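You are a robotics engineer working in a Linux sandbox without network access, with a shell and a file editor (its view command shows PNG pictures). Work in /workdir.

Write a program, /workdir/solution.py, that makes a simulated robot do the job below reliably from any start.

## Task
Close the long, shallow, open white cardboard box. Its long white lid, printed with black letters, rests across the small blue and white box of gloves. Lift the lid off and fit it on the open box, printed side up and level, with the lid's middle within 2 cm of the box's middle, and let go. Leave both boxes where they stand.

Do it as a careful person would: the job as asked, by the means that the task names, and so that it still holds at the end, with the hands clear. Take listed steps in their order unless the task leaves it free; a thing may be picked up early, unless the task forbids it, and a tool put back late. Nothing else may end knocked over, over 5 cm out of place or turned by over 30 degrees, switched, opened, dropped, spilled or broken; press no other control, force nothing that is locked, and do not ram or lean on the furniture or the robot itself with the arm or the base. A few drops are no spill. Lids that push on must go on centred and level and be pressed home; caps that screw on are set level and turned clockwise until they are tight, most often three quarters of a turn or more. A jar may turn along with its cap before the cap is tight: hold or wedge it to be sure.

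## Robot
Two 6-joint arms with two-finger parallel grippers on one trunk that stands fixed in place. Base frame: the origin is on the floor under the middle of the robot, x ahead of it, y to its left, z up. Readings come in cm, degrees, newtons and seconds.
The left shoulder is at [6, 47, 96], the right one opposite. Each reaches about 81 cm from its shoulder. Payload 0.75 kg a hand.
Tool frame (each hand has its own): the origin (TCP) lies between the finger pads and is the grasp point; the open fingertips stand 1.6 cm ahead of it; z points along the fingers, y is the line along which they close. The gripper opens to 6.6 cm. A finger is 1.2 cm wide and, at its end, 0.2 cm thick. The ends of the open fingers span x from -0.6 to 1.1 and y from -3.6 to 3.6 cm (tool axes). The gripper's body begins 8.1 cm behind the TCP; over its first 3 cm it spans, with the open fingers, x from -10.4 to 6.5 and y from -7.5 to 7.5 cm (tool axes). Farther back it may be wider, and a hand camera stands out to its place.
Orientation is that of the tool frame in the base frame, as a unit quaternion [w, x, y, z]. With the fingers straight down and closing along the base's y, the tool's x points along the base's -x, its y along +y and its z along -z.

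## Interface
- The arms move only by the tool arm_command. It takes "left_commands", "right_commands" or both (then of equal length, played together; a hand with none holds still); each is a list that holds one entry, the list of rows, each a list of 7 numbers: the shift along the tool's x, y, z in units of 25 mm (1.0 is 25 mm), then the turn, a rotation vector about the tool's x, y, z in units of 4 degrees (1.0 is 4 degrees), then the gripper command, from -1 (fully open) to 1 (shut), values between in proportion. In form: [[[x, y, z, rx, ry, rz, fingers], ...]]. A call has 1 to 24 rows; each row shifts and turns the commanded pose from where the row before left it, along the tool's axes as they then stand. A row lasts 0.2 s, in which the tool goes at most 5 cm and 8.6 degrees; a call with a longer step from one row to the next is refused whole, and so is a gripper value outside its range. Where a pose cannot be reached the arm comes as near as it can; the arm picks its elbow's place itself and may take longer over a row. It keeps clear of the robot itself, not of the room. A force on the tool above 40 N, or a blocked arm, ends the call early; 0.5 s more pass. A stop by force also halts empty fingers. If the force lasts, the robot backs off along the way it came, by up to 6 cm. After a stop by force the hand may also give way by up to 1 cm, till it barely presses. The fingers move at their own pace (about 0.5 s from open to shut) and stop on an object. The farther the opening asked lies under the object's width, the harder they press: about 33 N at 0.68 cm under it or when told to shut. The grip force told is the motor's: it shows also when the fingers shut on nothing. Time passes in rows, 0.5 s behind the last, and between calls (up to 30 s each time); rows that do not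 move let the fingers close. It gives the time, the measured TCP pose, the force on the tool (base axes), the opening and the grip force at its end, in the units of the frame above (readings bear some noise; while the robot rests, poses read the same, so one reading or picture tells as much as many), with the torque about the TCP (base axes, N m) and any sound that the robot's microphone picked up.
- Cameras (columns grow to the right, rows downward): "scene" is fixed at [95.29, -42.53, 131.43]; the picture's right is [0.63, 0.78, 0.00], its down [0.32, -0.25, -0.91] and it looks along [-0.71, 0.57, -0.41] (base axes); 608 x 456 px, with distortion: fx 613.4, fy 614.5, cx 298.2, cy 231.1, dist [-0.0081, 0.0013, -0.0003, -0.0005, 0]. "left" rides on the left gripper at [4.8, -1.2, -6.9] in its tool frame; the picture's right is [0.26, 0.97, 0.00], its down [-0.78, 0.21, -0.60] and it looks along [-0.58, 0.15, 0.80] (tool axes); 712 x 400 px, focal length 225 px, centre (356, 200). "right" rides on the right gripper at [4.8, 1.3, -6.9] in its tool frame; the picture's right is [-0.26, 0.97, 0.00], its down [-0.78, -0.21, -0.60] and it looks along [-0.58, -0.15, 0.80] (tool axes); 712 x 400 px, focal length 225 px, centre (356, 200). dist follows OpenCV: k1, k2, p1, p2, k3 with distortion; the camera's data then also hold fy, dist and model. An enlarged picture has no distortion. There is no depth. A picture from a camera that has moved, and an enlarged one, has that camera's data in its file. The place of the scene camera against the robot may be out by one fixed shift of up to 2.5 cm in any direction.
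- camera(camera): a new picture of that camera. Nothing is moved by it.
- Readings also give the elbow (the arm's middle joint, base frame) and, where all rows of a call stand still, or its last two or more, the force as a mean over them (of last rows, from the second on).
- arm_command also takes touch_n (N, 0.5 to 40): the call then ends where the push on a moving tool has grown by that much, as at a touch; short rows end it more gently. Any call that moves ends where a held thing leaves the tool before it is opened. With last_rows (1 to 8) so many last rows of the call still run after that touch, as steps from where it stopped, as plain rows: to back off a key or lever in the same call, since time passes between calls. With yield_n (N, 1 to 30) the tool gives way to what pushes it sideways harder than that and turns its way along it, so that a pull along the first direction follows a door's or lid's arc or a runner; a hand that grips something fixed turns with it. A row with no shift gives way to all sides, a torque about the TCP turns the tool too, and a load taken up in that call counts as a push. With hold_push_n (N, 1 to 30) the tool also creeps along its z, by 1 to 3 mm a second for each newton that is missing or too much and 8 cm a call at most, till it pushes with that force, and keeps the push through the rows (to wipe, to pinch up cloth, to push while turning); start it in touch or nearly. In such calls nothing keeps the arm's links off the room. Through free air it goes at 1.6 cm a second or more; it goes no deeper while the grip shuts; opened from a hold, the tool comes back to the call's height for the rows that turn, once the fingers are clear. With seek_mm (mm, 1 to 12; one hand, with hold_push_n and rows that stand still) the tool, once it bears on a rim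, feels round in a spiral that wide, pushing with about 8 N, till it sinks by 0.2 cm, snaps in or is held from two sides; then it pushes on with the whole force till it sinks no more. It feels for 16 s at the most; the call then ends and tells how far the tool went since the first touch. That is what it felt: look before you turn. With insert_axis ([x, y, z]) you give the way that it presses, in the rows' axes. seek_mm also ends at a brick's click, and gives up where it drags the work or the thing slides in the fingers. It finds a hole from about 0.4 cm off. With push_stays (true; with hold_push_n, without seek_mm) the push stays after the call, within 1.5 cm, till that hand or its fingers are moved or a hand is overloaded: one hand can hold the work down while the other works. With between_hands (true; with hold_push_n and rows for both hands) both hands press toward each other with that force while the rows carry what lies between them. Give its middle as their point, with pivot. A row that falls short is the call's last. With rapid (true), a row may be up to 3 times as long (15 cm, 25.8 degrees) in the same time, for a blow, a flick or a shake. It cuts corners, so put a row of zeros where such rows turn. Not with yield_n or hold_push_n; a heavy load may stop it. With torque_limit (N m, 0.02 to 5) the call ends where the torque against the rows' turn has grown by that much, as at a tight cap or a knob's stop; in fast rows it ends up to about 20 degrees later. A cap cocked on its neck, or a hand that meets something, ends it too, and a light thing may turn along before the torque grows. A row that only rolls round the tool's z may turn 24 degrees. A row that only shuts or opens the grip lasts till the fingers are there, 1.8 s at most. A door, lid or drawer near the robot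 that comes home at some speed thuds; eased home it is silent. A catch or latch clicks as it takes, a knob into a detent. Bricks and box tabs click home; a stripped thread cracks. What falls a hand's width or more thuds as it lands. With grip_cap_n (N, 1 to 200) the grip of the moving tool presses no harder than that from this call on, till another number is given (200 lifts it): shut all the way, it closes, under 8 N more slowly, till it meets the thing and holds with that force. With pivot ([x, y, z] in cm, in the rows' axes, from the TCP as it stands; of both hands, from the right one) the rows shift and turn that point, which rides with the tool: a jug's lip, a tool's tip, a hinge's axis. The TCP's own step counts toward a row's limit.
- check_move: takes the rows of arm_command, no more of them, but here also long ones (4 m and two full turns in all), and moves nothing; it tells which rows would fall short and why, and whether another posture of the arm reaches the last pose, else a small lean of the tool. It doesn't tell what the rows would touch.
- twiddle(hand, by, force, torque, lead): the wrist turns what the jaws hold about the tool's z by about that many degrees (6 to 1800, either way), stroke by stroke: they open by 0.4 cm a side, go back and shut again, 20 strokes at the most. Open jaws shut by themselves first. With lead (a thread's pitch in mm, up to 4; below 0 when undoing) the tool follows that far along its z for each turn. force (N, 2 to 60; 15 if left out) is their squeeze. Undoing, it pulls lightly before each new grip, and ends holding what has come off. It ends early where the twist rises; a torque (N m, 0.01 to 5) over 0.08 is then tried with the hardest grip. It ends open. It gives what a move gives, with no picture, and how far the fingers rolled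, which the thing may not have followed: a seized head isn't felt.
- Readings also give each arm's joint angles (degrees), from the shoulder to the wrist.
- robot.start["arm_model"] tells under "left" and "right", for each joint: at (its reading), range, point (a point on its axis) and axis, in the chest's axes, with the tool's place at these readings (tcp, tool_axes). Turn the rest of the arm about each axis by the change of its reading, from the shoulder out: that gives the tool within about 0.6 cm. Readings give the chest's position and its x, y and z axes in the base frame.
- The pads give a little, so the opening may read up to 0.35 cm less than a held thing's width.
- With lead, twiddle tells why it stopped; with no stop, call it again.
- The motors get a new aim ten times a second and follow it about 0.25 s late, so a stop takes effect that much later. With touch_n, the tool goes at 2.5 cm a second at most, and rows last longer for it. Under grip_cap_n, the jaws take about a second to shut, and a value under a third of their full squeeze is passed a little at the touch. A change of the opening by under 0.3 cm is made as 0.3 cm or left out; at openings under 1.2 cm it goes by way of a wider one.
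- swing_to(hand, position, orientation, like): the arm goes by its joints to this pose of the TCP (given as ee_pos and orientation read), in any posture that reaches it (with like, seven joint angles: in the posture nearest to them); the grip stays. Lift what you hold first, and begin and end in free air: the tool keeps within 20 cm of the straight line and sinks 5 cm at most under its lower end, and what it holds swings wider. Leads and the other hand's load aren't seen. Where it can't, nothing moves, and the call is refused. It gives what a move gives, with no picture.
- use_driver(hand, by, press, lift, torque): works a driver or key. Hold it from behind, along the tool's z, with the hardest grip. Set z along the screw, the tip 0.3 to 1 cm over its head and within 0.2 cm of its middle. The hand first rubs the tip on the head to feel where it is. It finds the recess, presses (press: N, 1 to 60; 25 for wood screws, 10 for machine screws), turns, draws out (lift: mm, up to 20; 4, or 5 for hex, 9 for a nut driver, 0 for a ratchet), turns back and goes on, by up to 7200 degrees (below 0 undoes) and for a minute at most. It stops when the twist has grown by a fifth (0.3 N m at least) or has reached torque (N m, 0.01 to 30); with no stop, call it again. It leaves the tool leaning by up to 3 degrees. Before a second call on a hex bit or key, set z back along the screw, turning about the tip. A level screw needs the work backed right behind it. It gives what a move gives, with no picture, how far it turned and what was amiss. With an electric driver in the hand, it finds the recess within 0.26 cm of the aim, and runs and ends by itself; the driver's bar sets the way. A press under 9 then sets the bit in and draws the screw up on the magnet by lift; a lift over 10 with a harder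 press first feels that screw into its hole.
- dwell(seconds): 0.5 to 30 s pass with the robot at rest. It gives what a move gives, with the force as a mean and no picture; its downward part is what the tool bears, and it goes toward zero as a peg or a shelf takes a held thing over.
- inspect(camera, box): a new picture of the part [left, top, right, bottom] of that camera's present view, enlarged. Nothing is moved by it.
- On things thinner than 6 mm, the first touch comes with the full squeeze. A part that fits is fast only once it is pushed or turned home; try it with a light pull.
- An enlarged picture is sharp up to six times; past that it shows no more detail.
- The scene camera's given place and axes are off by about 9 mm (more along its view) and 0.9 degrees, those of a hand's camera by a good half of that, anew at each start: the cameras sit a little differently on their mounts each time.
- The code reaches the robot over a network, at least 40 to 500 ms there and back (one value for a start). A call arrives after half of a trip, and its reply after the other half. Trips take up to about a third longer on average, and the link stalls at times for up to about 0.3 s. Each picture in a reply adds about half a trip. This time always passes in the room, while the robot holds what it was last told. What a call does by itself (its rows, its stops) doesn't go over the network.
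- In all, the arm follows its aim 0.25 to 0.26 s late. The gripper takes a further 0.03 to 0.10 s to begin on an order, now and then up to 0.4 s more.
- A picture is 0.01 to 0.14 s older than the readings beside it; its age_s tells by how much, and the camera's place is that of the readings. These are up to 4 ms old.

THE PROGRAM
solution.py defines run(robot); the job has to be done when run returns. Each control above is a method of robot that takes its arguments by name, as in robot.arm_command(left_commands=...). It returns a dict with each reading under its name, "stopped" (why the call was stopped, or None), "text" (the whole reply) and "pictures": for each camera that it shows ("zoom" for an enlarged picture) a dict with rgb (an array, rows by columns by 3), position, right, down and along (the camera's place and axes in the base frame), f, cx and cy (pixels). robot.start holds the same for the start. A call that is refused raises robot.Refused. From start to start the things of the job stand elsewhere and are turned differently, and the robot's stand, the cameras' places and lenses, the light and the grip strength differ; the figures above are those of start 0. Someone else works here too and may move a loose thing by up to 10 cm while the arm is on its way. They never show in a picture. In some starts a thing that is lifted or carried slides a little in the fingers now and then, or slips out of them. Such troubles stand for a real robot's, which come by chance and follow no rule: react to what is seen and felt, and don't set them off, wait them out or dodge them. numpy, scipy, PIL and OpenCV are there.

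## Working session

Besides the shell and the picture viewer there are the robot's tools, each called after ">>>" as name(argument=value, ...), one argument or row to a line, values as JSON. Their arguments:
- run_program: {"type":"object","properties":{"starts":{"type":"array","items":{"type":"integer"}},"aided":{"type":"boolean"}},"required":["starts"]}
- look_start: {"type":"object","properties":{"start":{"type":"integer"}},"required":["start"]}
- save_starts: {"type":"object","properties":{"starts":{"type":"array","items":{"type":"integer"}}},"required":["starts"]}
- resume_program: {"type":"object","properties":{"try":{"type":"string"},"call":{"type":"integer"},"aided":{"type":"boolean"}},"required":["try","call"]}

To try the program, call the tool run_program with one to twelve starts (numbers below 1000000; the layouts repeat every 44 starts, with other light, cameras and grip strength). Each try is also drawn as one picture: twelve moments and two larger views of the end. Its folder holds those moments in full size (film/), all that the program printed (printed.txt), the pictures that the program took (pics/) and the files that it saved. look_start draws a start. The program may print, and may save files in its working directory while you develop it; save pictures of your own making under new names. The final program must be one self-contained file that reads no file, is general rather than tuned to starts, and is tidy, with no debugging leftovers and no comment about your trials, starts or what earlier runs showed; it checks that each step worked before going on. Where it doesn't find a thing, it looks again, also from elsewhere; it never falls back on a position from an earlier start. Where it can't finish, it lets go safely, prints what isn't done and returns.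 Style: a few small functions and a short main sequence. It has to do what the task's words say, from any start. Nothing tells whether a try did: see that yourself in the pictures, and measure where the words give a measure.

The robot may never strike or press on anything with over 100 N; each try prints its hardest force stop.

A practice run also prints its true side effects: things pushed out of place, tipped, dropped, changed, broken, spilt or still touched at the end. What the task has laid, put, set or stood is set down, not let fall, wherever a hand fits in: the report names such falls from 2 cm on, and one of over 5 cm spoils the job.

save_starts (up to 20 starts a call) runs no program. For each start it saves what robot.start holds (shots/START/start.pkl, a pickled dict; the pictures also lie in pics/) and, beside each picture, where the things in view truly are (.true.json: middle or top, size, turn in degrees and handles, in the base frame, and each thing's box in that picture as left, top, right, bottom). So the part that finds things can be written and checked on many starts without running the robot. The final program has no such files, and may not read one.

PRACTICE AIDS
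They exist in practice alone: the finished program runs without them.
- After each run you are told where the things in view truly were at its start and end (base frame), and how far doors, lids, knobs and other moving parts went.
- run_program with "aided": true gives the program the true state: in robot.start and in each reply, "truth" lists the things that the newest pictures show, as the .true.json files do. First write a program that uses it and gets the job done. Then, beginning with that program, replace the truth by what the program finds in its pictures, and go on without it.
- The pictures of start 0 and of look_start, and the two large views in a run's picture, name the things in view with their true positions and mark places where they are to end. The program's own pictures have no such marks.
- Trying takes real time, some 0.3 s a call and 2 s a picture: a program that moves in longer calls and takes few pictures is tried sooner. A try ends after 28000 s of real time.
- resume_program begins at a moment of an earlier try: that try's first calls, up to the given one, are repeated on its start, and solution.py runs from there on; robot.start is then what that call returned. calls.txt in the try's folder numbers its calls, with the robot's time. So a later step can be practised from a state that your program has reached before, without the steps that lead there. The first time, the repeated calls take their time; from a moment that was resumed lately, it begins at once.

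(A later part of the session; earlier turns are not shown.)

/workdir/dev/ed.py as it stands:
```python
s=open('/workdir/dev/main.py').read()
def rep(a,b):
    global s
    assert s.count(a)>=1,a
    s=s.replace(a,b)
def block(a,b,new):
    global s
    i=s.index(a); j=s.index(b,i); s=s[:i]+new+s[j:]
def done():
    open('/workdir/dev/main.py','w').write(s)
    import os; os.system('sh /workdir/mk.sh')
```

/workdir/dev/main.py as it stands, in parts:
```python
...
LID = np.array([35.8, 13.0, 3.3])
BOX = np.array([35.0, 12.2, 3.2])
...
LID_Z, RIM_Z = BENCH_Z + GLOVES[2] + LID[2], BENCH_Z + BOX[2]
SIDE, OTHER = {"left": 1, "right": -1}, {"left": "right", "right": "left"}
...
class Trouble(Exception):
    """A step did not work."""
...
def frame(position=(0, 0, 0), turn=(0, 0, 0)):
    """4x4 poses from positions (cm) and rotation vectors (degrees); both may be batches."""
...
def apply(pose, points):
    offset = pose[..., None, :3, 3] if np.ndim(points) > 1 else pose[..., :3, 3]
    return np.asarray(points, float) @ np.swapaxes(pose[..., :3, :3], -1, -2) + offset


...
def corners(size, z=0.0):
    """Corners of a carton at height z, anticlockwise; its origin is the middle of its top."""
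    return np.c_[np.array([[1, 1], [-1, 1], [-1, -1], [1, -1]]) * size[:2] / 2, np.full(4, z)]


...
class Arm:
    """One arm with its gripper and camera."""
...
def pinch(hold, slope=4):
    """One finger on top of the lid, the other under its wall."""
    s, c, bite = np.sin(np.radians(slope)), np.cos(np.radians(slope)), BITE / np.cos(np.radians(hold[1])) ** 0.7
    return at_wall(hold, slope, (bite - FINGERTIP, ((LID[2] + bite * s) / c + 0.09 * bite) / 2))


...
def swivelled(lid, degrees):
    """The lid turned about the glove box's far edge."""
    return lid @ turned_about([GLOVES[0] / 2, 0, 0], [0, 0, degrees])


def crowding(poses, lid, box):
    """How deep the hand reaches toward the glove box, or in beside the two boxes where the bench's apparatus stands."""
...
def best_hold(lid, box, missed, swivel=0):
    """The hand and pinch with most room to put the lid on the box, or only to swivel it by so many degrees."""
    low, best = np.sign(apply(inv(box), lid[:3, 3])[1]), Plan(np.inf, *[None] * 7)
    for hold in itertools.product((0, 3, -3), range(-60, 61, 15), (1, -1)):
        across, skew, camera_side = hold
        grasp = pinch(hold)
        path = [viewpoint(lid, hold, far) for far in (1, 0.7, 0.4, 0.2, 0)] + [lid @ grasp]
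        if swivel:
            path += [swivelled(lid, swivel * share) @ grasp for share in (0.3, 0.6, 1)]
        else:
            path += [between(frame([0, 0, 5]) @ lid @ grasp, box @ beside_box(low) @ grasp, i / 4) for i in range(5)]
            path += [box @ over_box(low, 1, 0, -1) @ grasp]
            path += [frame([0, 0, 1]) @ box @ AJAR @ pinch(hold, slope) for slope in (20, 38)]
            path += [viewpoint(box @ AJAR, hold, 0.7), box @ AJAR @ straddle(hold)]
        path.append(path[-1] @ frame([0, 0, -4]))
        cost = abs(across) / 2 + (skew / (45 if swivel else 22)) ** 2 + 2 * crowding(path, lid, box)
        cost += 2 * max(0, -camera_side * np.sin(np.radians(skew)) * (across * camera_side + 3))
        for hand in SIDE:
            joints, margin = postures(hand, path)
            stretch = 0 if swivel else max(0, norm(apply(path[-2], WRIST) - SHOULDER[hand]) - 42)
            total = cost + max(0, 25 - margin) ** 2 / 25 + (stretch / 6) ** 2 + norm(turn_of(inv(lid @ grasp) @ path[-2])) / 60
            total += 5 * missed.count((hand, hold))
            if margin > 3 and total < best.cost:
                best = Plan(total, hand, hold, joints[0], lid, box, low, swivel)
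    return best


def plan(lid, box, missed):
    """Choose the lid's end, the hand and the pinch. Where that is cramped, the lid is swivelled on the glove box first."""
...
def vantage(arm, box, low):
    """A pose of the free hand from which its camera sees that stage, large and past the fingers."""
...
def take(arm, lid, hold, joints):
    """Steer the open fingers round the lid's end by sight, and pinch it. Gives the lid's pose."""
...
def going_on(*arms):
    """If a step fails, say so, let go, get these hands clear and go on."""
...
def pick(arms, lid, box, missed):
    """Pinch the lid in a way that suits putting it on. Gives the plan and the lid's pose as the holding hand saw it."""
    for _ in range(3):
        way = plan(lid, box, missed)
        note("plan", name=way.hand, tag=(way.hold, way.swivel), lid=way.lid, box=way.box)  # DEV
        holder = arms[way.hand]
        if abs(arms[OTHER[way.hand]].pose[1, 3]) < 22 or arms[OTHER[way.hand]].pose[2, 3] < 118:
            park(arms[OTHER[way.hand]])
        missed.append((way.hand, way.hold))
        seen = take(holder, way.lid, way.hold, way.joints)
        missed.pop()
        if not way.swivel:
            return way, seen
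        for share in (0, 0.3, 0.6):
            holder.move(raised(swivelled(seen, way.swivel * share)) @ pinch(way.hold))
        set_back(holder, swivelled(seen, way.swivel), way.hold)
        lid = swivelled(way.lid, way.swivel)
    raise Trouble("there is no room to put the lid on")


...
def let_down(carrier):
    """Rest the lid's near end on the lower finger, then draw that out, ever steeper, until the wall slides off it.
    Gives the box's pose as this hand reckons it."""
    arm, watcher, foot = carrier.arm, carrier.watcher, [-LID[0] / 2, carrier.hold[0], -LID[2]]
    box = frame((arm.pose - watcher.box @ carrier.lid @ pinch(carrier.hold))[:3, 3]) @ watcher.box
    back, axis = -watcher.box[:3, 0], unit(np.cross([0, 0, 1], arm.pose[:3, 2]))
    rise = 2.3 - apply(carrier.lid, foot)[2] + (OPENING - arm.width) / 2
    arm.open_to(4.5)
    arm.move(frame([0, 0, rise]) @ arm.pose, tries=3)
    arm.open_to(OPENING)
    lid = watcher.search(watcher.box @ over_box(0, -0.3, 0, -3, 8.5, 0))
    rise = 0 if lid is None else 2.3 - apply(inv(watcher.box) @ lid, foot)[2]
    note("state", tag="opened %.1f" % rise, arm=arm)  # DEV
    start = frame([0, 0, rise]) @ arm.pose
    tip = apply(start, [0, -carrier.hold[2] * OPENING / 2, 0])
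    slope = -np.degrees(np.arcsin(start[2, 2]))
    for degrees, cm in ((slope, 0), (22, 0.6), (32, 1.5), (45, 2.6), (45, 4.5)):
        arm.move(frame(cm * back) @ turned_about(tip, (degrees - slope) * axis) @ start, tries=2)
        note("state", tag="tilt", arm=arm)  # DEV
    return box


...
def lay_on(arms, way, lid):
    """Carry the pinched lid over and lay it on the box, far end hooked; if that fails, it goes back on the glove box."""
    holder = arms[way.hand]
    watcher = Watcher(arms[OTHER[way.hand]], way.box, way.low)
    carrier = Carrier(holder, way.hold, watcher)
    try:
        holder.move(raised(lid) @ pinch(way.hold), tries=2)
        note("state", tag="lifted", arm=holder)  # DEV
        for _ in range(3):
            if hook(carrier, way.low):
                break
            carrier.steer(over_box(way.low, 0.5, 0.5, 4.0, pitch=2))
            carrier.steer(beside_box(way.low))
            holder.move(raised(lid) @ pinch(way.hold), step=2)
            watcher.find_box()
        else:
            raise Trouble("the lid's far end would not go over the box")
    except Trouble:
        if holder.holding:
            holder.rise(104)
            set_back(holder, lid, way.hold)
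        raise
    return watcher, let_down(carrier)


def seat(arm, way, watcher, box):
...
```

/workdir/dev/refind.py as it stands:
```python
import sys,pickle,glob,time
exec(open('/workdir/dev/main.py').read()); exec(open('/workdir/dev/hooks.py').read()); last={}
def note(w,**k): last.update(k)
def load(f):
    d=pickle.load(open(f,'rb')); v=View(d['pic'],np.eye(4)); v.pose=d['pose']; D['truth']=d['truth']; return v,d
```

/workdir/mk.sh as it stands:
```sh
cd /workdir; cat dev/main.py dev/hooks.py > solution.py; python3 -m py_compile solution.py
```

```bash
cd /workdir; python3 - <<'E'
exec(open('/workdir/dev/ed.py').read())
rep('''        cost = abs(across) / 2 + (skew / (45 if swivel else 22)) ** 2 + 2 * crowding(path, lid, box)
''','''        cost = (skew / 45) ** 2 if swivel else (skew / 22) ** 2 + 8 * (abs(skew) > 45)
        cost += abs(across) / 2 + 2 * crowding(path, lid, box)
''')
rep('''        seen = take(holder, way.lid, way.hold, way.joints)
        missed.pop()
''','''        seen = take(holder, way.lid, way.hold, way.joints)
''')
rep('''        lid = swivelled(way.lid, way.swivel)
''','''        lid = swivelled(way.lid, way.swivel)
        missed.pop()
''')
rep('''        note("state", tag="lifted", arm=holder)  # DEV
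''','''        note("state", tag="lifted", arm=holder)  # DEV
        if holder.width < LID[2] - 0.4:
            raise Trouble("the lid has slid in the fingers")
''')
rep('''        raise
    return watcher, let_down(carrier)
''','''        raise
    box = frame((holder.pose - watcher.box @ carrier.lid @ pinch(way.hold))[:3, 3]) @ watcher.box
    with going_on(holder):
        let_down(carrier)
    return watcher, box
''')
rep('''    box = frame((arm.pose - watcher.box @ carrier.lid @ pinch(carrier.hold))[:3, 3]) @ watcher.box
    back''','''    back''')
rep('''until the wall slides off it.
    Gives the box's pose as this hand reckons it."""''','''until the wall slides off it."""''')
rep('''        note("state", tag="tilt", arm=arm)  # DEV
    return box
''','''        note("state", tag="tilt", arm=arm)  # DEV
''')
rep('''if that fails, it goes back on the glove box."""''','''if that fails, it goes back on the glove box.
    Gives the watcher, and the box's pose as the holding hand reckons it."""''')
done()
E
cat > dev/tplan2.py <<'E'
exec(open('/workdir/dev/refind.py').read())
import multiprocessing as mp
def job(s):
    r=np.random.default_rng(s)
    while 1:
        y=r.choice([-85,-70,-55,-40,40,55,70,85]); l=np.array([r.uniform(40,60),r.uniform(-21,-3)]); b=np.array([r.uniform(40,60),r.uniform(8,27)])
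        lid=frame([*l,LID_Z]); box=frame([*b,RIM_Z],[0,0,y]); c=apply(box,corners(BOX))
        if 11<c[:,1].min()-l[1]<25 and c[:,1].max()<42: break
    o=f'{s} {l.round()} {b.round()} {y:.0f}:'
    for k in range(3):
        try: w=plan(lid,box,[])
        except Trouble as e: return o+str(e)
        o+=f' {w.hand} {w.hold} sw{w.swivel} end{w.lid[0,0]:.1f} box{w.box[:2,0].round(1)} c{w.cost:.1f} |'
        if not w.swivel: break
        lid=swivelled(w.lid,w.swivel)
    try: vantage(Arm(type('R',(),dict(start=pickle.load(open('/workdir/shots/0/start.pkl','rb')))),OTHER[w.hand]),w.box,w.low)
    except Trouble as e: o+=str(e)
    return o
for o in mp.Pool(2).map(job,range(30)): print(o)
E
OMP_NUM_THREADS=1 python3 dev/tplan2.py
```

```text
0 [ 56. -21.] [57.  9.] 40: right (0, -15, -1) sw0 end1.0 box[0.8 0.6] c2.6 |
1 [ 59. -18.] [59. 14.] -40: right (0, 45, 1) sw-50 end1.0 box[ 0.8 -0.6] c14.2 | left (-3, 45, 1) sw0 end0.6 box[ 0.8 -0.6] c7.4 |
2 [ 55. -18.] [41. 13.] -55: left (0, -60, -1) sw-50 end1.0 box[ 0.6 -0.8] c27.1 | left (-3, -30, 1) sw0 end0.6 box[ 0.6 -0.8] c20.0 |
3 [ 49. -12.] [43. 22.] -85: left (0, -30, -1) sw-65 end1.0 box[ 0.1 -1. ] c39.5 | left (0, 0, 1) sw-20 end0.4 box[ 0.1 -1. ] c27.7 | left (-3, 45, 1) sw0 end0.1 box[ 0.1 -1. ] c23.9 |
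4 [ 58. -12.] [49. 23.] -70: left (0, -30, -1) sw-65 end1.0 box[ 0.3 -0.9] c31.7 | left (0, 15, 1) sw-20 end0.4 box[ 0.3 -0.9] c23.8 | left (-3, 30, 1) sw0 end0.1 box[ 0.3 -0.9] c19.8 |
5 [ 57. -21.] [54.  8.] 40: right (0, -15, -1) sw0 end1.0 box[0.8 0.6] c2.0 |
6 [53. -9.] [47. 21.] 40: right (0, 0, -1) sw0 end1.0 box[0.8 0.6] c4.0 |
7 [ 46. -16.] [45. 16.] -85: right (0, 0, -1) sw0 end1.0 box[-0.1  1. ] c43.5 |
8 [ 45. -16.] [44. 12.] 40: right (0, 0, -1) sw0 end1.0 box[0.8 0.6] c1.0 |
9 [ 46. -10.] [56. 22.] -40: left (0, -30, -1) sw-35 end1.0 box[ 0.8 -0.6] c18.3 | left (-3, 45, 1) sw0 end0.8 box[ 0.8 -0.6] c13.6 |
10 [ 57. -15.] [52. 22.] 40: right (0, 0, 1) sw0 end1.0 box[0.8 0.6] c5.9 |
11 [ 57. -19.] [49. 13.] 40: right (0, 0, 1) sw0 end1.0 box[0.8 0.6] c1.5 |
12 [ 59. -18.] [44. 15.] 40: right (0, 0, 1) sw0 end1.0 box[0.8 0.6] c1.3 |
13 [ 59. -19.] [44. 18.] 85: right (0, 0, 1) sw35 end1.0 box[0.1 1. ] c10.6 | right (3, 0, 1) sw0 end0.8 box[0.1 1. ] c6.2 |
14 [ 55. -20.] [53. 22.] 70: right (0, -30, -1) sw0 end1.0 box[0.3 0.9] c10.6 |
15 [ 56. -15.] [41. 19.] 85: right (0, 15, 1) sw35 end1.0 box[0.1 1. ] c12.0 | right (3, 15, 1) sw0 end0.8 box[0.1 1. ] c7.4 |
16 [ 49. -19.] [47. 20.] 40: right (0, 0, -1) sw0 end1.0 box[0.8 0.6] c3.5 |
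17 [ 48. -13.] [52. 22.] 70: right (3, -30, -1) sw0 end1.0 box[0.3 0.9] c12.7 |
18 [ 59. -21.] [55. 21.] -85: right (3, -60, -1) sw0 end1.0 box[-0.1  1. ] c36.5 |
19 [ 59. -16.] [41. 14.] 40: right (0, 0, 1) sw0 end1.0 box[0.8 0.6] c1.1 |
20 [ 49. -19.] [50. 16.] 85: right (0, -15, -1) sw20 end1.0 box[0.1 1. ] c24.7 | right (3, -45, -1) sw0 end0.9 box[0.1 1. ] c20.6 |
21 [ 47. -13.] [53. 16.] -40: left (0, -45, -1) sw-35 end1.0 box[ 0.8 -0.6] c12.3 | left (-3, 45, 1) sw0 end0.8 box[ 0.8 -0.6] c7.4 |
22 [ 44. -19.] [53. 17.] 70: right (0, -15, -1) sw20 end1.0 box[0.3 0.9] c14.0 | right (3, -45, -1) sw0 end0.9 box[0.3 0.9] c9.5 |
23 [ 53. -19.] [42. 20.] -85: right (0, -30, -1) sw0 end1.0 box[-0.1  1. ] c21.6 |
24 [ 48. -11.] [50. 19.] -40: left (0, -30, -1) sw-35 end1.0 box[ 0.8 -0.6] c16.1 | left (-3, 45, 1) sw0 end0.8 box[ 0.8 -0.6] c11.4 |
25 [ 43. -11.] [52. 23.] -70: left (0, -30, -1) sw-65 end1.0 box[ 0.3 -0.9] c36.2 | left (0, 0, 1) sw-20 end0.4 box[ 0.3 -0.9] c25.1 | left (-3, 30, 1) sw0 end0.1 box[ 0.3 -0.9] c21.3 |
26 [ 45. -20.] [54. 23.] 70: right (0, -30, -1) sw0 end1.0 box[0.3 0.9] c12.7 |
27 [ 56. -21.] [44. 14.] 55: right (0, -15, -1) sw0 end1.0 box[0.6 0.8] c1.7 |
28 [ 59. -15.] [44. 18.] 70: right (0, -30, -1) sw0 end1.0 box[0.3 0.9] c4.6 |
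29 [ 53. -18.] [57. 16.] -70: left (0, -45, -1) sw-65 end1.0 box[ 0.3 -0.9] c46.6 | left (0, 0, 1) sw-20 end0.4 box[ 0.3 -0.9] c33.6 | left (-3, 15, 1) sw0 end0.1 box[ 0.3 -0.9] c29.8 |
```

```bash
cd /workdir; wc -l dev/main.py dev/hooks.py solution.py; cat mk.sh lg.sh; cat dev/ed.py; sed -n 1,330p dev/main.py
```

```text
   948 dev/main.py
    63 dev/hooks.py
  1011 solution.py
  2022 total
cd /workdir; cat dev/main.py dev/hooks.py > solution.py; python3 -m py_compile solution.py
# usage: sh lg.sh run from-pattern starts...
r=$1; p=$2; shift; shift
for s in "$@"; do echo == $s; grep '^plan' runs/${r}_start$s/log.txt | cut -c1-32; sed -n "/$p/,\$p" runs/${r}_start$s/log.txt | grep -v 'see box\|find lid m0.[89]\|find lid m1' | sed 's/  */ /g; s/steer //; s/\[ /[/g; s/ \]/]/g' | cut -c1-200; done
s=open('/workdir/dev/main.py').read()
def rep(a,b):
    global s
    assert s.count(a)>=1,a
    s=s.replace(a,b)
def block(a,b,new):
    global s
    i=s.index(a); j=s.index(b,i); s=s[:i]+new+s[j:]
def done():
    open('/workdir/dev/main.py','w').write(s)
    import os; os.system('sh /workdir/mk.sh')
"""Close the chart paper box."""
import collections
import contextlib
import itertools

import cv2
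import numpy as np
from scipy.ndimage import gaussian_filter1d
from scipy.spatial.transform import Rotation as Rot

LID = np.array([35.8, 13.0, 3.3])
BOX = np.array([35.0, 12.2, 3.2])
GLOVES = np.array([12.2, 21.5, 6.6])
CARD = 0.3
GLARE = 251
NEAR_END = LID * [-0.5, 0, -0.5]
BENCH_Z = 90.0
LID_Z, RIM_Z = BENCH_Z + GLOVES[2] + LID[2], BENCH_Z + BOX[2]
SIDE, OTHER = {"left": 1, "right": -1}, {"left": "right", "right": "left"}
SHOULDER, WRIST = {name: np.array([6, 47 * side, 96]) for name, side in SIDE.items()}, np.array([0, 0, -19.97])
REACH, OPENING, FINGERTIP = 60.0, 6.6, 1.6
BITE = 1.4
inv, norm = np.linalg.inv, np.linalg.norm
rng = np.random.default_rng(0)


class Trouble(Exception):
    """A step did not work."""


def note(what, **kwargs):  # DEV
    pass  # DEV


# ---------------------------------------------------------------- geometry

def frame(position=(0, 0, 0), turn=(0, 0, 0)):
    """4x4 poses from positions (cm) and rotation vectors (degrees); both may be batches."""
    position, turn = np.broadcast_arrays(np.asarray(position, float), np.asarray(turn, float))
    pose = np.tile(np.eye(4), position.shape[:-1] + (1, 1))
    matrices = Rot.from_rotvec(turn.reshape(-1, 3).copy(), degrees=True).as_matrix()
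    pose[..., :3, :3], pose[..., :3, 3] = matrices.reshape(position.shape + (3,)), position
    return pose


def from_axes(position, x, y, z):
    pose = frame(position)
    pose[:3, :3] = Rot.from_matrix(np.c_[x, y, z]).as_matrix()
    return pose


def turn_of(pose):
    return Rot.from_matrix(pose[:3, :3]).as_rotvec(degrees=True)


def turned_about(point, turn):
    return frame(point, turn) @ frame(-np.asarray(point, float))


def between(a, b, share):
    return frame(a[:3, 3] + share * (b[:3, 3] - a[:3, 3]), turn_of(a)) @ frame(turn=share * turn_of(inv(a) @ b))


def apply(pose, points):
    offset = pose[..., None, :3, 3] if np.ndim(points) > 1 else pose[..., :3, 3]
    return np.asarray(points, float) @ np.swapaxes(pose[..., :3, :3], -1, -2) + offset


def unit(v):
    return v / (norm(v, axis=-1, keepdims=True) + 1e-9)


def tilt(pose):
    return np.degrees(np.arccos(np.clip(pose[2, 2], -1, 1)))


def corners(size, z=0.0):
    """Corners of a carton at height z, anticlockwise; its origin is the middle of its top."""
    return np.c_[np.array([[1, 1], [-1, 1], [-1, -1], [1, -1]]) * size[:2] / 2, np.full(4, z)]


def gap(a, b):
    """How far the lid's corners at pose a lie from those at pose b, at most."""
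    return norm(apply(a, corners(LID)) - apply(b, corners(LID)), axis=1).max()


# ---------------------------------------------------------------- seeing

class View:
    """A grey picture with its camera."""

    def __init__(self, picture, mount_error):
        self.grey = picture["rgb"].astype(np.float32).mean(2)
        self.dark, self.glare = 0.42 * np.percentile(self.grey, 85), np.mean(self.grey > GLARE)
        self.f, self.centre = picture["f"], np.array([picture["cx"], picture["cy"]]) - 0.5
        self.pose = from_axes(*(picture[k] for k in ("position", "right", "down", "along"))) @ mount_error
        self.picture = picture  # DEV

    @property
    def eye(self):
        return self.pose[:3, 3]

    def slopes(self):
        """The brightness gradient as complex numbers, near 1 in size on any edge and 0 on the dark arms."""
        gy, gx = np.gradient(cv2.GaussianBlur(self.grey, (0, 0), 1.0))
        lit = cv2.dilate(self.grey, np.ones((5, 5))) > self.dark
        return np.complex64(lit * (gx + 1j * gy) / np.sqrt(gx * gx + gy * gy + 3))

    def project(self, pose, points):
        p = apply(inv(self.pose) @ pose, points)
        return p[..., :2] / np.maximum(p[..., 2:], 0.5) * self.f + self.centre

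    def levelling(self, pose):
        """The turn about the camera that makes this pose level: it undoes the camera's tilt error."""
        return turned_about(self.eye, unit(np.cross(pose[:3, 2], [0, 0, 1])) * tilt(pose))


def sample(image, uv, outside=0.0):
    flat = uv.reshape(-1, uv.shape[-2], 2).astype(np.float32)
    parts = [cv2.remap(image, flat[i:i + 30000], None, cv2.INTER_LINEAR, borderValue=outside)
             for i in range(0, len(flat), 30000)]
    return np.concatenate(parts).reshape(uv.shape[:-1] + image.shape[2:])


def carton_edges(size, eye):
    """Edges of the lid or box that face the eye: (start, end, sign of the brightness step to their left)."""
    top, foot, inner = corners(size), corners(size, -size[2]), corners(size - 2 * CARD)
    facing = np.cross(np.roll(top, -1, 0) - top, eye - top)[:, 2] < 0
    edges = []
    for i, j in zip(range(4), (1, 2, 3, 0)):
        if facing[i] or eye[2] > 0:
            edges.append((top[i], top[j], int(eye[2] > 4 and (size is BOX or not facing[i]))))
        if facing[i]:
            edges.append((foot[i], foot[j], int(size is BOX)))
        if facing[i] or facing[j]:
            edges.append((top[j], foot[j], 0))
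        if size is BOX:
            edges.append((inner[i], inner[j], -1))
    return edges


def finger_edges(width):
    """Outline of the fingers' ends in the tool frame, as the hand's own camera sees it."""
    edges = []
    for s in (1, -1):
        line = np.array([[1.31, 1.51, -1.4], [0.73, 0.15, 1.6], [0.73, 0, 1.6], [-0.26, 0, 1.6], [-1.68, 0.37, -2.4]])
        line = (line + [0, width / 2, 0]) * [1, s, 1]
        edges += [(line[i], line[i + 1], 0) for i in (0, 2, 3)]
    return edges


def edge_steps(view, edges, pose, reach):
    """Cut the edges into pieces and find the brightness steps within reach (px) across each.
    Gives the steps' offsets and strengths, each piece's weight, its offset per change of pose, and the share in view."""
    pieces, signs, weight = [], [], []
    for a, b, sign in edges:
        n = 2 + int(norm(b - a) / 3.5)
        cuts = np.linspace(a, b, n + 1)
        pieces += list(zip(cuts[:-1], cuts[1:]))
        signs += [sign] * n
        weight += [np.clip(5 / n, 0.5, 1)] * n
    pieces, signs, weight = np.array(pieces), np.array(signs), np.array(weight)
    middle = pieces.mean(1)
    a, b = view.project(pose, pieces[:, 0]), view.project(pose, pieces[:, 1])
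    left = unit(b - a)[:, ::-1] * [1, -1]
    offsets = np.arange(-reach - 2, reach + 2.1, 0.5)
    line = a[:, None] + (b - a)[:, None] * np.linspace(0.08, 0.92, 20)[:, None]
    strip = sample(view.grey, line[:, None] + offsets[:, None, None] * left[:, None, None], np.nan)
    near = strip[:, np.abs(offsets) <= 4]
    seen = (near.max(1).min(1) > view.dark) & (near.mean(2).min(1) < GLARE)
    slope = np.nan_to_num(2 * gaussian_filter1d(strip.mean(2), 1.5, order=1, mode="nearest"))
    size = np.abs(slope)
    before, after = np.roll(size, 1, 1), np.roll(size, -1, 1)
    peak = (size >= before) & (size > after)
    strength = peak * size ** 2 / (size ** 2 + 4.0) * np.where(slope * signs[:, None] < 0, 0.2, 1)
    place = offsets + peak * 0.25 * (before - after) / np.minimum(before + after - 2 * size, -1e-6)
    moved = view.project(pose @ frame(0.01 * np.eye(6)[:, :3], 0.01 * np.eye(6)[:, 3:]), middle)
    jacobian = ((moved - view.project(pose, middle)) * left).sum(2).T / 0.01
    use = seen & (norm(b - a, axis=1) > 5)
    return place[use], strength[use], weight[use], jacobian[use], seen.mean()


def best_change(place, strength, jacobian, prior, reach):
    """Random search for the change of pose that puts the most edge pieces on steps."""
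    grid, rows, best = np.arange(-reach, reach + 0.1, 0.5), np.arange(len(place)), np.zeros((1, 6))
    for width in reach * np.array([0.3, 0.2, 0.15, 0.1, 0.07]):
        blur = np.exp(-0.5 * ((place[:, None] - grid[:, None]) / (0.7 * max(width, 1))) ** 2)
        table = (strength[:, None] * blur).max(2)
        scatter = inv(jacobian.T @ jacobian / len(place) / (0.6 * width) ** 2 + prior * (0.3 * reach / width) ** 2)
        tries = best[:, None] + rng.multivariate_normal(np.zeros(6), scatter, (len(best), 3000 // len(best)))
        tries = tries.reshape(-1, 6)
        index = np.clip(np.rint(2 * (tries @ jacobian.T + reach)), 0, len(grid) - 1).astype(int)
        best = tries[np.argsort(0.3 * (tries @ prior * tries).sum(1) - table[rows, index].sum(1))[:30]]
    return best[0]


def fit(view, edges_from, pose, reach, spread=(2, 2, 2, 5, 5, 5)):
    """Move the pose (by about spread at most) until the model's edges lie on the picture's.
    Gives the pose, how well the edges in view match (0 to 1), and the share of them in view."""
    prior, change = np.diag(1 / np.square(spread)), np.zeros(6)
    for reach in (reach, reach // 2 + 1, 3, 2):
        edges = edges_from(apply(inv(pose), view.eye))
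        place, strength, weight, jacobian, in_view = edge_steps(view, edges, pose, reach)
        if len(place) < 6:
            return pose, 0.0, in_view
        change = best_change(place, strength * weight[:, None], jacobian, prior, reach) if reach > 3 else np.zeros(6)
        for _ in range(4):
            match = strength * np.exp(-0.5 * ((place - (jacobian @ change)[:, None]) / 1.2) ** 2)
            pull = jacobian.T * match.max(1) * weight
            change = np.linalg.solve(pull @ jacobian + prior, pull @ place[np.arange(len(place)), match.argmax(1)])
        pose = pose @ frame(change[:3], change[3:])
    return pose, np.average(match.max(1), weights=weight), in_view


def climb(view, edges, poses, blur, turns=1.5, doubt=lambda poses: 0):
    """Let many guessed poses climb to where the edges lie on the picture's; gives the best distinct ones."""
    starts, ends, signs = map(np.array, zip(*edges))
    signed, weight = np.abs(signs) > 0, norm(ends - starts, axis=1) ** 0.4
    field = np.dstack([view.slopes(), view.slopes() ** 2]).view(np.float32)
    px_per_cm = view.f / norm(apply(poses[:99], (starts + ends) / 2) - view.eye, axis=2).mean()

    def rate(poses):
        a, b = view.project(poses, starts), view.project(poses, ends)
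        seen = sample(blurred, a[..., None, :] + (b - a)[..., None, :] * np.linspace(0.04, 0.96, 12)[:, None]).mean(-2)
        left = unit(b - a) @ [1j, -1]
        agree = np.where(signed, seen[..., :2] @ [1, 1j] * -left.conj(), seen[..., 2:] @ [1, 1j] * left.conj() ** 2)
        return np.sqrt(np.maximum(agree.real, 0)) @ weight / weight.sum() - doubt(poses)

    pivot, diagonal = frame((starts + ends).mean(0) / 2), np.array([starts.min(0), starts.max(0)])
    for cm, count in ((1.2, 300), (0.8, 200), (0.6, 150), (0.4, 100), (0.3, 100), (0.2, 100)):
        blurred = cv2.GaussianBlur(field, (0, 0), blur * cm * min(px_per_cm, 12))
        poses = poses[np.argsort(-rate(poses))[:10 * count]]
        cells = np.floor(apply(poses, diagonal) / (cm * norm(diagonal[1] - diagonal[0]) / 19)).reshape(-1, 6)
        poses = poses[np.sort(np.unique(cells, axis=0, return_index=True)[1])[:count]]
        for _ in range(2):
            noise = rng.normal(size=(len(poses), 20, 6)) * cm * (np.arange(20) > 0)[:, None]
            tries = poses[:, None] @ pivot @ frame(0.5 * noise[..., :3], turns * noise[..., 3:]) @ inv(pivot)
            poses = tries[np.arange(len(poses)), rate(tries).argmax(1)]
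    best = []
    for pose in poses[np.argsort(-rate(poses))]:
        if len(best) < 10 and all(gap(pose, other) > 1.2 for other in best):
            best.append(pose)
    return best


def find(view, size, candidates, plausible, least):
    """Fit the lid or box from each candidate pose; gives the best plausible one, or None."""
    found = []
    for pose in candidates:
        reach = 4 + int(0.8 * view.f / norm(pose[:3, 3] - view.eye))
        pose, match, in_view = fit(view, lambda eye: carton_edges(size, eye), pose, reach)
        if plausible(pose) and in_view > 0.5:
            found.append((match * min(in_view + 0.25, 1), pose))
    match, pose = max(found, key=lambda f: f[0], default=(0, None))
    note("find", size=size, match=match, view=view, pose=pose)  # DEV
    return pose if match > least else None


def find_level(view, size, centre, radius, least, seeds=(), n=80000):
    """The lid or box lying level, turned any way, around a centre; the camera's own tilt is a little unsure."""
    poses = frame(centre + rng.uniform(-1, 1, (n, 3)) * [radius, radius, 0], rng.uniform(-90, 90, (n, 1)) * [0, 0, 1])
    guesses = turned_about(view.eye, rng.normal(size=(n, 3)) * [3, 3, 0]) @ poses
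    outline = [(a, b, int(size is LID)) for a, b in zip(corners(size), np.roll(corners(size), -1, 0))]
    return find(view, size, [*seeds, *climb(view, outline, guesses, 1)],
                lambda pose: tilt(pose) < 12 and abs((view.levelling(pose) @ pose)[2, 3] - centre[2]) < 3, least)


def find_lid(view, expected, cm, least):
    """The lid within about cm of the expected pose."""
    def plausible(pose):
        change = inv(expected) @ pose
        return norm(turn_of(change)[:2]) < 7 + 3 * cm and norm(apply(change, NEAR_END) - NEAR_END) < 3 * cm

    guesses = guesses_near(expected @ frame(NEAR_END), cm, 2.5 * cm) @ frame(-NEAR_END)
    candidates = climb(view, carton_edges(LID, apply(inv(expected), view.eye)), guesses, 0.5)
    note("expect", pose=expected)  # DEV
    return find(view, LID, [expected] + candidates, plausible, least)


def find_wall(view, lid):
    """The lid's pose from close up, where only its end wall shows: a plain face between four edges. None if unclear."""
    to_wall = frame(NEAR_END)
    face = np.array([[0, 1, 1], [0, -1, 1], [0, -1, -1], [0, 1, -1]]) * LID / 2
    edges = [(a, b, 0) for a, b in zip(face, np.roll(face, -1, 0))]
    inside = np.array(list(itertools.product([0], np.linspace(-5.5, 5.5, 8), np.linspace(-1.4, 1.1, 8))))
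    view.grey = cv2.medianBlur(view.grey, 5)
    busy = cv2.GaussianBlur(np.float32(np.abs(view.slopes()) > 0.7), (0, 0), 2)

    def doubt(walls):
        change = inv(lid @ to_wall) @ walls
        stray = np.square(change[..., :3, 3] / 8).sum(-1) + np.square(change[..., :3, :3] - np.eye(3)).sum((-1, -2)) * 2
        return stray + 2 * sample(busy, view.project(walls, inside)).mean(-1)

    found = []
    for wall in climb(view, edges, guesses_near(lid @ to_wall, 0.8, 1.5), 0.7, 0.7, doubt):
        wall, match, in_view = fit(view, lambda eye: edges, wall, 8, (0.5, 0.5, 0.5, 1.5, 0.7, 1.5))
        found.append((match * (in_view + 2) / 3 - doubt(wall), wall @ inv(to_wall)))
    match, pose = max(found, key=lambda f: f[0])
    note("near", view=view, pose=pose, match=match, in_view=0, off=inv(lid @ to_wall) @ pose @ to_wall)  # DEV
    return pose if match > 0.5 else None


def guesses_near(pose, cm, degrees, n=20000):
    return pose @ frame(rng.normal(size=(n, 3)) * cm, rng.normal(size=(n, 3)) * degrees)


def same_way(pose, like):
    """The carton looks alike turned by half a turn: take the pose that points like the other."""
    return pose if pose[:3, 0] @ like[:3, 0] > 0 else pose @ frame(turn=[0, 0, 180])


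# ---------------------------------------------------------------- moving

class Arm:
    """One arm with its gripper and camera."""

    def __init__(self, robot, name):
        self.robot, self.name, self.grip, self.reply = robot, name, 1.0, robot.start
        self.mount_error, self.mount_match = np.eye(4), 0.7
        self.whole = View(robot.start["pictures"][name], self.mount_error)
        self.mount, self.aim = inv(self.pose) @ self.whole.pose, self.pose

    @property
    def pose(self):
        pose = frame(self.reply[self.name + "_ee_pos"])
        pose[:3, :3] = Rot.from_quat(np.roll(self.reply[self.name + "_orientation"], -1)).as_matrix()
        return pose

    @property
    def width(self):
```

```bash
cd /workdir; sed -n 330,660p dev/main.py
```

```text
    def width(self):
        return self.reply[self.name + "_width"]

    @property
    def joints(self):
        return np.array(self.reply[self.name + "_joint angles"])

    @property
    def holding(self):
        return self.grip > 0.9 and 2.5 < self.width < 4.2

    def accept(self, reply, aim):
        self.reply = reply
        note("call", arm=self, rows=aim)  # DEV
        failed = reply["stopped"] or norm((self.pose - aim)[:3, 3]) > 6.5
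        self.aim = self.pose if failed else aim
        if failed:
            raise Trouble(reply["stopped"] or "the %s hand did not get where it was sent" % self.name)

    def play(self, path, **options):
        """Command the tool through these poses, one a row; never so far out that the elbow straightens."""
        reaches = apply(np.array(path), WRIST) - SHOULDER[self.name]
        path = [frame(-unit(reach) * max(0, norm(reach) - REACH)) @ pose for reach, pose in zip(reaches, path)]
        for i in range(0, len(path), 24):
            poses = [self.aim] + path[i:i + 24]
            steps = [inv(a) @ b for a, b in zip(poses, poses[1:])]
            rows = [np.r_[step[:3, 3] / 2.5, turn_of(step) / 4, self.grip].tolist() for step in steps]
            self.accept(self.robot.arm_command(**{self.name + "_commands": [rows]}, **options), poses[-1])

    def open_to(self, width, force=200):
        self.grip = float(np.clip(1 - 2 * width / OPENING, -1, 1))
        self.play([self.aim] * 3, grip_cap_n=force)

    def slack(self, goal):
        """The lead that the command still lacks for waist, shoulder and elbow to start toward the goal against friction."""
        shoulder, wrist = SHOULDER[self.name], apply(self.pose, WRIST)
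        across = np.cross([0, 0, 1], wrist - shoulder)
        axes = np.array([[0, 0, 1], unit(across), unit(across)])
        points = np.array([shoulder, shoulder, self.reply[self.name + "_elbow"]])
        jacobian = np.radians(np.cross(axes, wrist - points)).T
        way, lead = (np.linalg.lstsq(jacobian, apply(pose, WRIST) - wrist, rcond=0.03)[0] for pose in (goal, self.aim))
        lack = np.where(way > 0, [0.15, -0.2, 0.05], [-0.15, -0.05 * norm(across), -0.75]) - lead
        lack = np.clip(lack, -3.5, 3.5) * (np.abs(way) > 0.12) * (lack * way > 0)
        return np.linalg.multi_dot([turned_about(point, axis * angle) for point, axis, angle in zip(points, axes, lack)])

    def move(self, goal, step=1.5, tries=1):
        """Go straight toward the goal, step cm a row; each further try makes up for what the soft joints left over."""
        for _ in range(tries):
            way = inv(self.pose) @ goal
            shift, turn = norm(way[:3, 3]), norm(turn_of(way))
            if shift < 0.15 and turn < 0.45:
                return
            start, n = self.slack(goal) @ self.aim, 1 + int(max(shift, turn / 2) / step)
            self.play([between(self.aim, start, 0.5)] + [between(start, start @ way, i / n) for i in range(n + 1)])
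            note("moved", arm=self, goal=goal, shift=shift)  # DEV

    def rise(self, height):
        """Go straight up toward this height, as far as the joints allow."""
        goals = [frame([0, 0, up]) @ self.pose for up in np.arange(height - self.pose[2, 3], 0, -1)]
        self.move(next((goal for goal in goals if postures(self.name, [frame([0, 0, 2]) @ goal])[1] > 0), self.pose), step=3)

    def displaced(self, now, goal):
        """The pose to command so that the tool, seen at now, gets to goal."""
        pose = goal @ inv(now) @ self.pose
        pose[:3, 3] = self.pose[:3, 3] + goal[:3, 3] - now[:3, 3]
        return pose

    def swing(self, goal, joints):
        quat = np.roll(Rot.from_matrix(goal[:3, :3]).as_quat(), 1)
        self.accept(self.robot.swing_to(hand=self.name, position=goal[:3, 3].tolist(), orientation=quat.tolist(),
                                        like=joints.tolist()), goal)

    def look(self, points=None):
        """A picture from the hand's camera, enlarged to these points, and taken again if overexposed."""
        box = [0, 0, *self.whole.grey.shape[::-1]]
        if points is not None:
            uv = self.whole.project(self.whole.pose @ inv(self.pose @ self.mount @ self.mount_error), points)
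            box = np.r_[np.clip(uv.min(0) - 20, 0, np.subtract(box[2:], 80)), np.clip(uv.max(0) + 20, 80, box[2:])]
        views = []
        while len(views) < 4 and all(view.glare > 0.1 for view in views):
            reply = self.robot.inspect(camera=self.name, box=[int(v) for v in box])
            views.append(View(reply["pictures"]["zoom"], self.mount_error))
        note("look", arm=self, reply=reply)  # DEV
        return min(views, key=lambda view: view.glare)

    def aimed(self, eye, points, right):
        """The tool pose that puts the camera at eye with the points high in the picture, clear of the fingers."""
        along = unit(np.mean(points, 0) - eye)
        down = unit(np.cross(along, right))
        camera = from_axes(eye, np.cross(down, along), down, along)
        highest = np.degrees(np.arctan2(*apply(inv(camera), points).T[1:])).min()
        return camera @ frame(turn=[max(-26, -39 - highest), 0, 0]) @ inv(self.mount)


def postures(name, poses):
    """Joint angles along a path of tool poses, elbow up, and their least margin to the limits (degrees)."""
    side, upper, fore, elbow_offset = SIDE[name], 30.58, 30.0, 11.3
    poses = np.array(poses)
    x, y, z = (apply(poses, WRIST) - SHOULDER[name]).T
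    distance = np.sqrt(x * x + y * y + z * z)
    bend = np.degrees(np.arccos(np.clip((distance ** 2 - upper ** 2 - fore ** 2) / (2 * upper * fore), -1, 1)))
    waist, lean = np.degrees(np.arctan2(y, x)), np.degrees(np.arctan2(np.hypot(x, y), z)) - bend * 0.495
    forearm = Rot.from_euler("ZY", np.c_[waist, lean + bend - 90], degrees=True)
    tool = Rot.from_matrix(poses[:, :3, :3]) * Rot.from_euler("y", -90, degrees=True)
    wrist = (forearm.inv() * tool).as_euler("XYX", degrees=True)
    options = []
    for angles in (wrist, wrist * [1, -1, 1] - 180 * np.sign(wrist[0]) * [1, 0, 1]):
        roll, pitch, twist = np.unwrap(angles, period=360, axis=0).T
        joints = np.c_[-side * waist, lean - elbow_offset, 0 * x, bend + elbow_offset, -side * roll, pitch, -side * twist]
        margins = [175 - abs(roll), 175 - abs(twist), pitch + 105, 126 - pitch, abs(pitch), 70 - joints[:, 1],
                   5 * (upper + fore - distance), 3 * (np.hypot(x, y) - 11), 130 - abs(waist)]
        options.append((joints, np.min(margins)))
    return max(options, key=lambda option: option[1])


def swing_to_view(arm, eye, target, length=(1, 0, 0)):
    """Aim the hand's camera at the target, with length across the picture."""
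    poses = [arm.aimed(eye, [target], np.multiply(length, s)) for s in (1, -1)]
    pose = max(poses, key=lambda p: min(postures(arm.name, [p])[1], 20) - abs(postures(arm.name, [p])[0][0, 4]) / 30)
    arm.swing(pose, postures(arm.name, [pose])[0][0])


# ---------------------------------------------------------------- planning

def at_wall(hold, slope, tcp):
    """Tool pose in the lid's frame, with the fingers one above the other, sloping toward the foot of its -x wall."""
    across, skew, camera_side = hold
    approach = frame([-LID[0] / 2, across, -LID[2]], [0, 0, skew]) @ frame(turn=[0, slope, 0])
    return approach @ from_axes([tcp[0], -0.25 * camera_side, tcp[1]], [0, camera_side, 0], [0, 0, camera_side], [1, 0, 0])


def pinch(hold, slope=4):
    """One finger on top of the lid, the other under its wall."""
    s, c, bite = np.sin(np.radians(slope)), np.cos(np.radians(slope)), BITE / np.cos(np.radians(hold[1])) ** 0.7
    return at_wall(hold, slope, (bite - FINGERTIP, ((LID[2] + bite * s) / c + 0.09 * bite) / 2))


def straddle(hold, slope=39):
    """Open fingers with one tip on top of the lid, the other against the box's wall below it; they close along the lid."""
    across, skew, camera_side = hold
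    tips = frame([0, 0, LID[2] - OPENING * np.cos(np.radians(slope))]) @ at_wall((0, 0, camera_side), slope, (0, OPENING / 2))
    return tips @ frame([0.25, 0, 0], [0, skew * camera_side, 0]) @ frame([-0.25, 0, -FINGERTIP])


def viewpoint(lid, hold, far):
    """A pose on the way in to the pinch: just before the wall (far = 0), or looking down at it from above (1)."""
    across, skew, camera_side = hold
    grasp = pinch((across * (1 - far), skew + far * (5 * camera_side - skew / 2), camera_side))
    return frame([0, 0, 5 * far]) @ lid @ grasp @ frame(turn=[32 * far * camera_side, 0, 0]) @ frame([0, 0, -3.5 - 11 * far])


def over_box(low, beyond, aside, height, pitch=6, roll=7):
    """Lid pose in the box's frame, tipped toward its far corner on the side low, with that corner's foot placed.
    It is turned a little, as the box will be when that corner nudges it."""
    corner = LID * [0.5, 0.5 * low, -1]
    place = [corner[0] + beyond, corner[1] + low * aside, height]
    return frame(place, [0, 0, -2 * low]) @ frame(turn=[0, pitch, 0]) @ frame(turn=[-low * roll, 0, 0]) @ frame(-corner)


AJAR = over_box(0, 0, 0, -3, 5, 0)


def beside_box(low):
    """Where the lid first hovers: high enough for the glove box, and short of what stands behind the box."""
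    return frame([-1, 3.5 * low, 7 + LID[2]], [0, -2.5, 0])


def swivelled(lid, degrees):
    """The lid turned about the glove box's far edge."""
    return lid @ turned_about([GLOVES[0] / 2, 0, 0], [0, 0, degrees])


def crowding(poses, lid, box):
    """How deep the hand reaches toward the glove box, or in beside the two boxes where the bench's apparatus stands."""
    hand = np.array([[0, 7.5, -9], [0, -7.5, -9], [-10.4, 0, -11], [6.5, 0, -9], [0, 4, -5], [0, -4, -5], [4, 0, -22], [-4, 0, -22]])
    points = apply(np.array(poses), hand).reshape(-1, 3)
    x, y, z = points.T
    left = np.minimum(x - 32, y - apply(box, corners(BOX))[:, 1].max() + 2)
    right = np.minimum(np.minimum(x - 45, min(lid[1, 3] - 16, -24) - y), 112 - z)
    local = apply(inv(lid), points)
    gloves = np.minimum((GLOVES[:2] / 2 + 3 - np.abs(local[:, :2])).min(1), BENCH_Z + GLOVES[2] + 2 - z)
    return max(0, left.max()) + max(0, right.max()) + 2 * max(0, gloves.max())


Plan = collections.namedtuple("Plan", "cost hand hold joints lid box low swivel")


def best_hold(lid, box, missed, swivel=0):
    """The hand and pinch with most room to put the lid on the box, or only to swivel it by so many degrees."""
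    low, best = np.sign(apply(inv(box), lid[:3, 3])[1]), Plan(np.inf, *[None] * 7)
    for hold in itertools.product((0, 3, -3), range(-60, 61, 15), (1, -1)):
        across, skew, camera_side = hold
        grasp = pinch(hold)
        path = [viewpoint(lid, hold, far) for far in (1, 0.7, 0.4, 0.2, 0)] + [lid @ grasp]
        if swivel:
            path += [swivelled(lid, swivel * share) @ grasp for share in (0.3, 0.6, 1)]
        else:
            path += [between(frame([0, 0, 5]) @ lid @ grasp, box @ beside_box(low) @ grasp, i / 4) for i in range(5)]
            path += [box @ over_box(low, 1, 0, -1) @ grasp]
            path += [frame([0, 0, 1]) @ box @ AJAR @ pinch(hold, slope) for slope in (20, 38)]
            path += [viewpoint(box @ AJAR, hold, 0.7), box @ AJAR @ straddle(hold)]
        path.append(path[-1] @ frame([0, 0, -4]))
        cost = (skew / 45) ** 2 if swivel else (skew / 22) ** 2 + 8 * (abs(skew) > 45)
        cost += abs(across) / 2 + 2 * crowding(path, lid, box)
        cost += 2 * max(0, -camera_side * np.sin(np.radians(skew)) * (across * camera_side + 3))
        for hand in SIDE:
            joints, margin = postures(hand, path)
            stretch = 0 if swivel else max(0, norm(apply(path[-2], WRIST) - SHOULDER[hand]) - 42)
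            total = cost + max(0, 25 - margin) ** 2 / 25 + (stretch / 6) ** 2 + norm(turn_of(inv(lid @ grasp) @ path[-2])) / 60
            total += 5 * missed.count((hand, hold))
            if margin > 3 and total < best.cost:
                best = Plan(total, hand, hold, joints[0], lid, box, low, swivel)
    return best


def plan(lid, box, missed):
    """Choose the lid's end, the hand and the pinch. Where that is cramped, the lid is swivelled on the glove box first."""
    half_turn, options = frame(turn=[0, 0, 180]), []
    for start, end in itertools.product((lid, lid @ half_turn), (box, box @ half_turn)):
        options.append(best_hold(start, end, missed))
    if min(option.cost for option in options) > 6:
        start = same_way(lid, frame())
        for degrees in (-65, -50, -35, -20, 20, 35):
            first = best_hold(start, box, missed, degrees)
            then = best_hold(swivelled(start, degrees), same_way(box, start), missed)
            options.append(first._replace(cost=3 + abs(degrees) / 30 + first.cost / 2 + then.cost))
    best = min(options, key=lambda option: option.cost)
    if not best.hand:
        raise Trouble("no hand can both take the lid and put it on")
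    return best


def stage(box, low):
    """The points that must be in view while the lid goes on."""
    return apply(box, np.vstack([corners(BOX, -BOX[2]), corners(LID, 4 + LID[2]), apply(beside_box(low), corners(LID))]))


def vantage(arm, box, low):
    """A pose of the free hand from which its camera sees that stage, large and past the fingers."""
    points, options = stage(box, low), []
    for *eye, sign in itertools.product(range(20, 60, 4), range(-25, 40, 5), (127, 131, 135), (1, -1)):
        along = unit(points.mean(0) - eye)
        for right in (box[:3, 0], np.cross(along, [0, 0, 1])):
            pose = arm.aimed(eye, points, sign * right)
            lowest = arm.whole.project(arm.whole.pose @ inv(pose @ arm.mount), points)[:, 1].max()
            joints, margin = postures(arm.name, [pose])
            cost = norm(points.mean(0) - eye) + max(0, lowest - 160) / 2 + abs(joints[0, 4]) / 30
            cost += 60 * abs(along[2] + 0.82) + 10 * abs(along @ box[:3, 0]) + 20 * max(0, SIDE[arm.name] * along[1])
            if margin > 12 and not crowding([pose], frame(), box):
                options.append((cost, pose, joints[0]))
    if not options:
        raise Trouble("the free hand has no view of the box")
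    return min(options, key=lambda option: option[0])[1:]


# ---------------------------------------------------------------- the job

def around(pose, size, margin):
    return apply(pose, np.vstack([corners(size + 2 * margin, z) for z in (0, -size[2])]))


def spot(arm, size, centre, radius, least):
    """Find the lid or box lying level near centre, then measure it enlarged. Gives its pose and that view, or None."""
    for zoom in (around(frame(centre), np.zeros(3), 22), None):
        view = arm.look(zoom)
        pose = find_level(view, size, centre, radius, 0.45)
        if pose is not None:
            view = arm.look(around(pose, size, 3))
            pose = find_level(view, size, np.r_[pose[:2, 3], centre[2]], 7, least, [pose])
        if pose is not None:
            return pose, view
    return None, None


def survey(arms, size, height, lookouts):
    """Look over the bench from one place after another until the thing is found."""
    for name, eye, target in lookouts:
        swing_to_view(arms[name], eye, [*target, height])
        pose, view = spot(arms[name], size, np.array([*target, height]), 28, 0.64 if size is BOX else 0.78)
        if view:
            return view.levelling(pose) @ pose
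    raise Trouble("the %s is nowhere to be seen" % ("box" if size is BOX else "lid"))


class Watcher:
    """The free hand, held still, whose camera measures the lid against the box."""

    def __init__(self, arm, box, low):
        self.arm, self.box = arm, box
        arm.swing(*vantage(arm, box, low))
        self.find_box()
        camera = arm.pose @ arm.mount
        arm.move(arm.aimed(camera[:3, 3], stage(inv(self.level) @ self.box, low), camera[:3, 0]), tries=2)
        self.find_box()

    def find_box(self):
        """Measure the box and the camera's tilt. Where the box was, a partial match will do: the lid may hide some of it."""
        for radius, least in ((14, 0.64), (2, 0.52)):
            seen, view = spot(self.arm, BOX, self.box[:3, 3], radius, least)
            if view:
                self.level = view.levelling(seen)
                self.box = self.level @ same_way(seen, self.box)
                return
        raise Trouble("the box is not where it was")

    def search(self, expected):
        """The lid's pose, or None."""
        for cm, least in ((1, 0.85), (1.5, 0.82), (2.5, 0.8), (3.5, 0.8), (1, 0.75), (2, 0.7)):
            self.view = self.arm.look(np.vstack([around(self.box, BOX, 0), around(expected, LID, cm)]))
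            self.view.pose = self.level @ self.view.pose
            lid = find_lid(self.view, expected, cm, least)
            if lid is not None:
                note("see", view=self.view, lid=lid, box=self.box)  # DEV
                return same_way(lid, expected)
        return None

    def box_stands(self, lid):
        """Whether what the lid left visible of the box, in the last picture, is where it was."""
        cv2.fillConvexPoly(self.view.grey, cv2.convexHull(np.int32(self.view.project(frame(), around(lid, LID, 0)))), 0)
        _, match, in_view = fit(self.view, lambda eye: carton_edges(BOX, eye), self.box, 3, [0.1] * 6)
        note("stands", match=round(match, 2), in_view=round(in_view, 2))  # DEV
        return in_view < 0.25 or match > 0.33


def calibrate(arm, view):
    """Find where the camera really sits from the outline of the open fingers; the clearest outline so far counts."""
    view.grey, view.dark = cv2.GaussianBlur(np.float32(view.grey > 1.25 * view.dark), (0, 0), 1) * 50, -1
    seen, match, _ = fit(view, lambda eye: finger_edges(arm.width), arm.pose, 30, (0.5, 0.5, 0.5, 0.3, 0.3, 0.3))
    note("fingers", view=view, arm=arm, seen=seen, match=match)  # DEV
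    if match > arm.mount_match:
        arm.mount_error, arm.mount_match = arm.mount_error @ inv(view.pose) @ arm.pose @ inv(seen) @ view.pose, match
```

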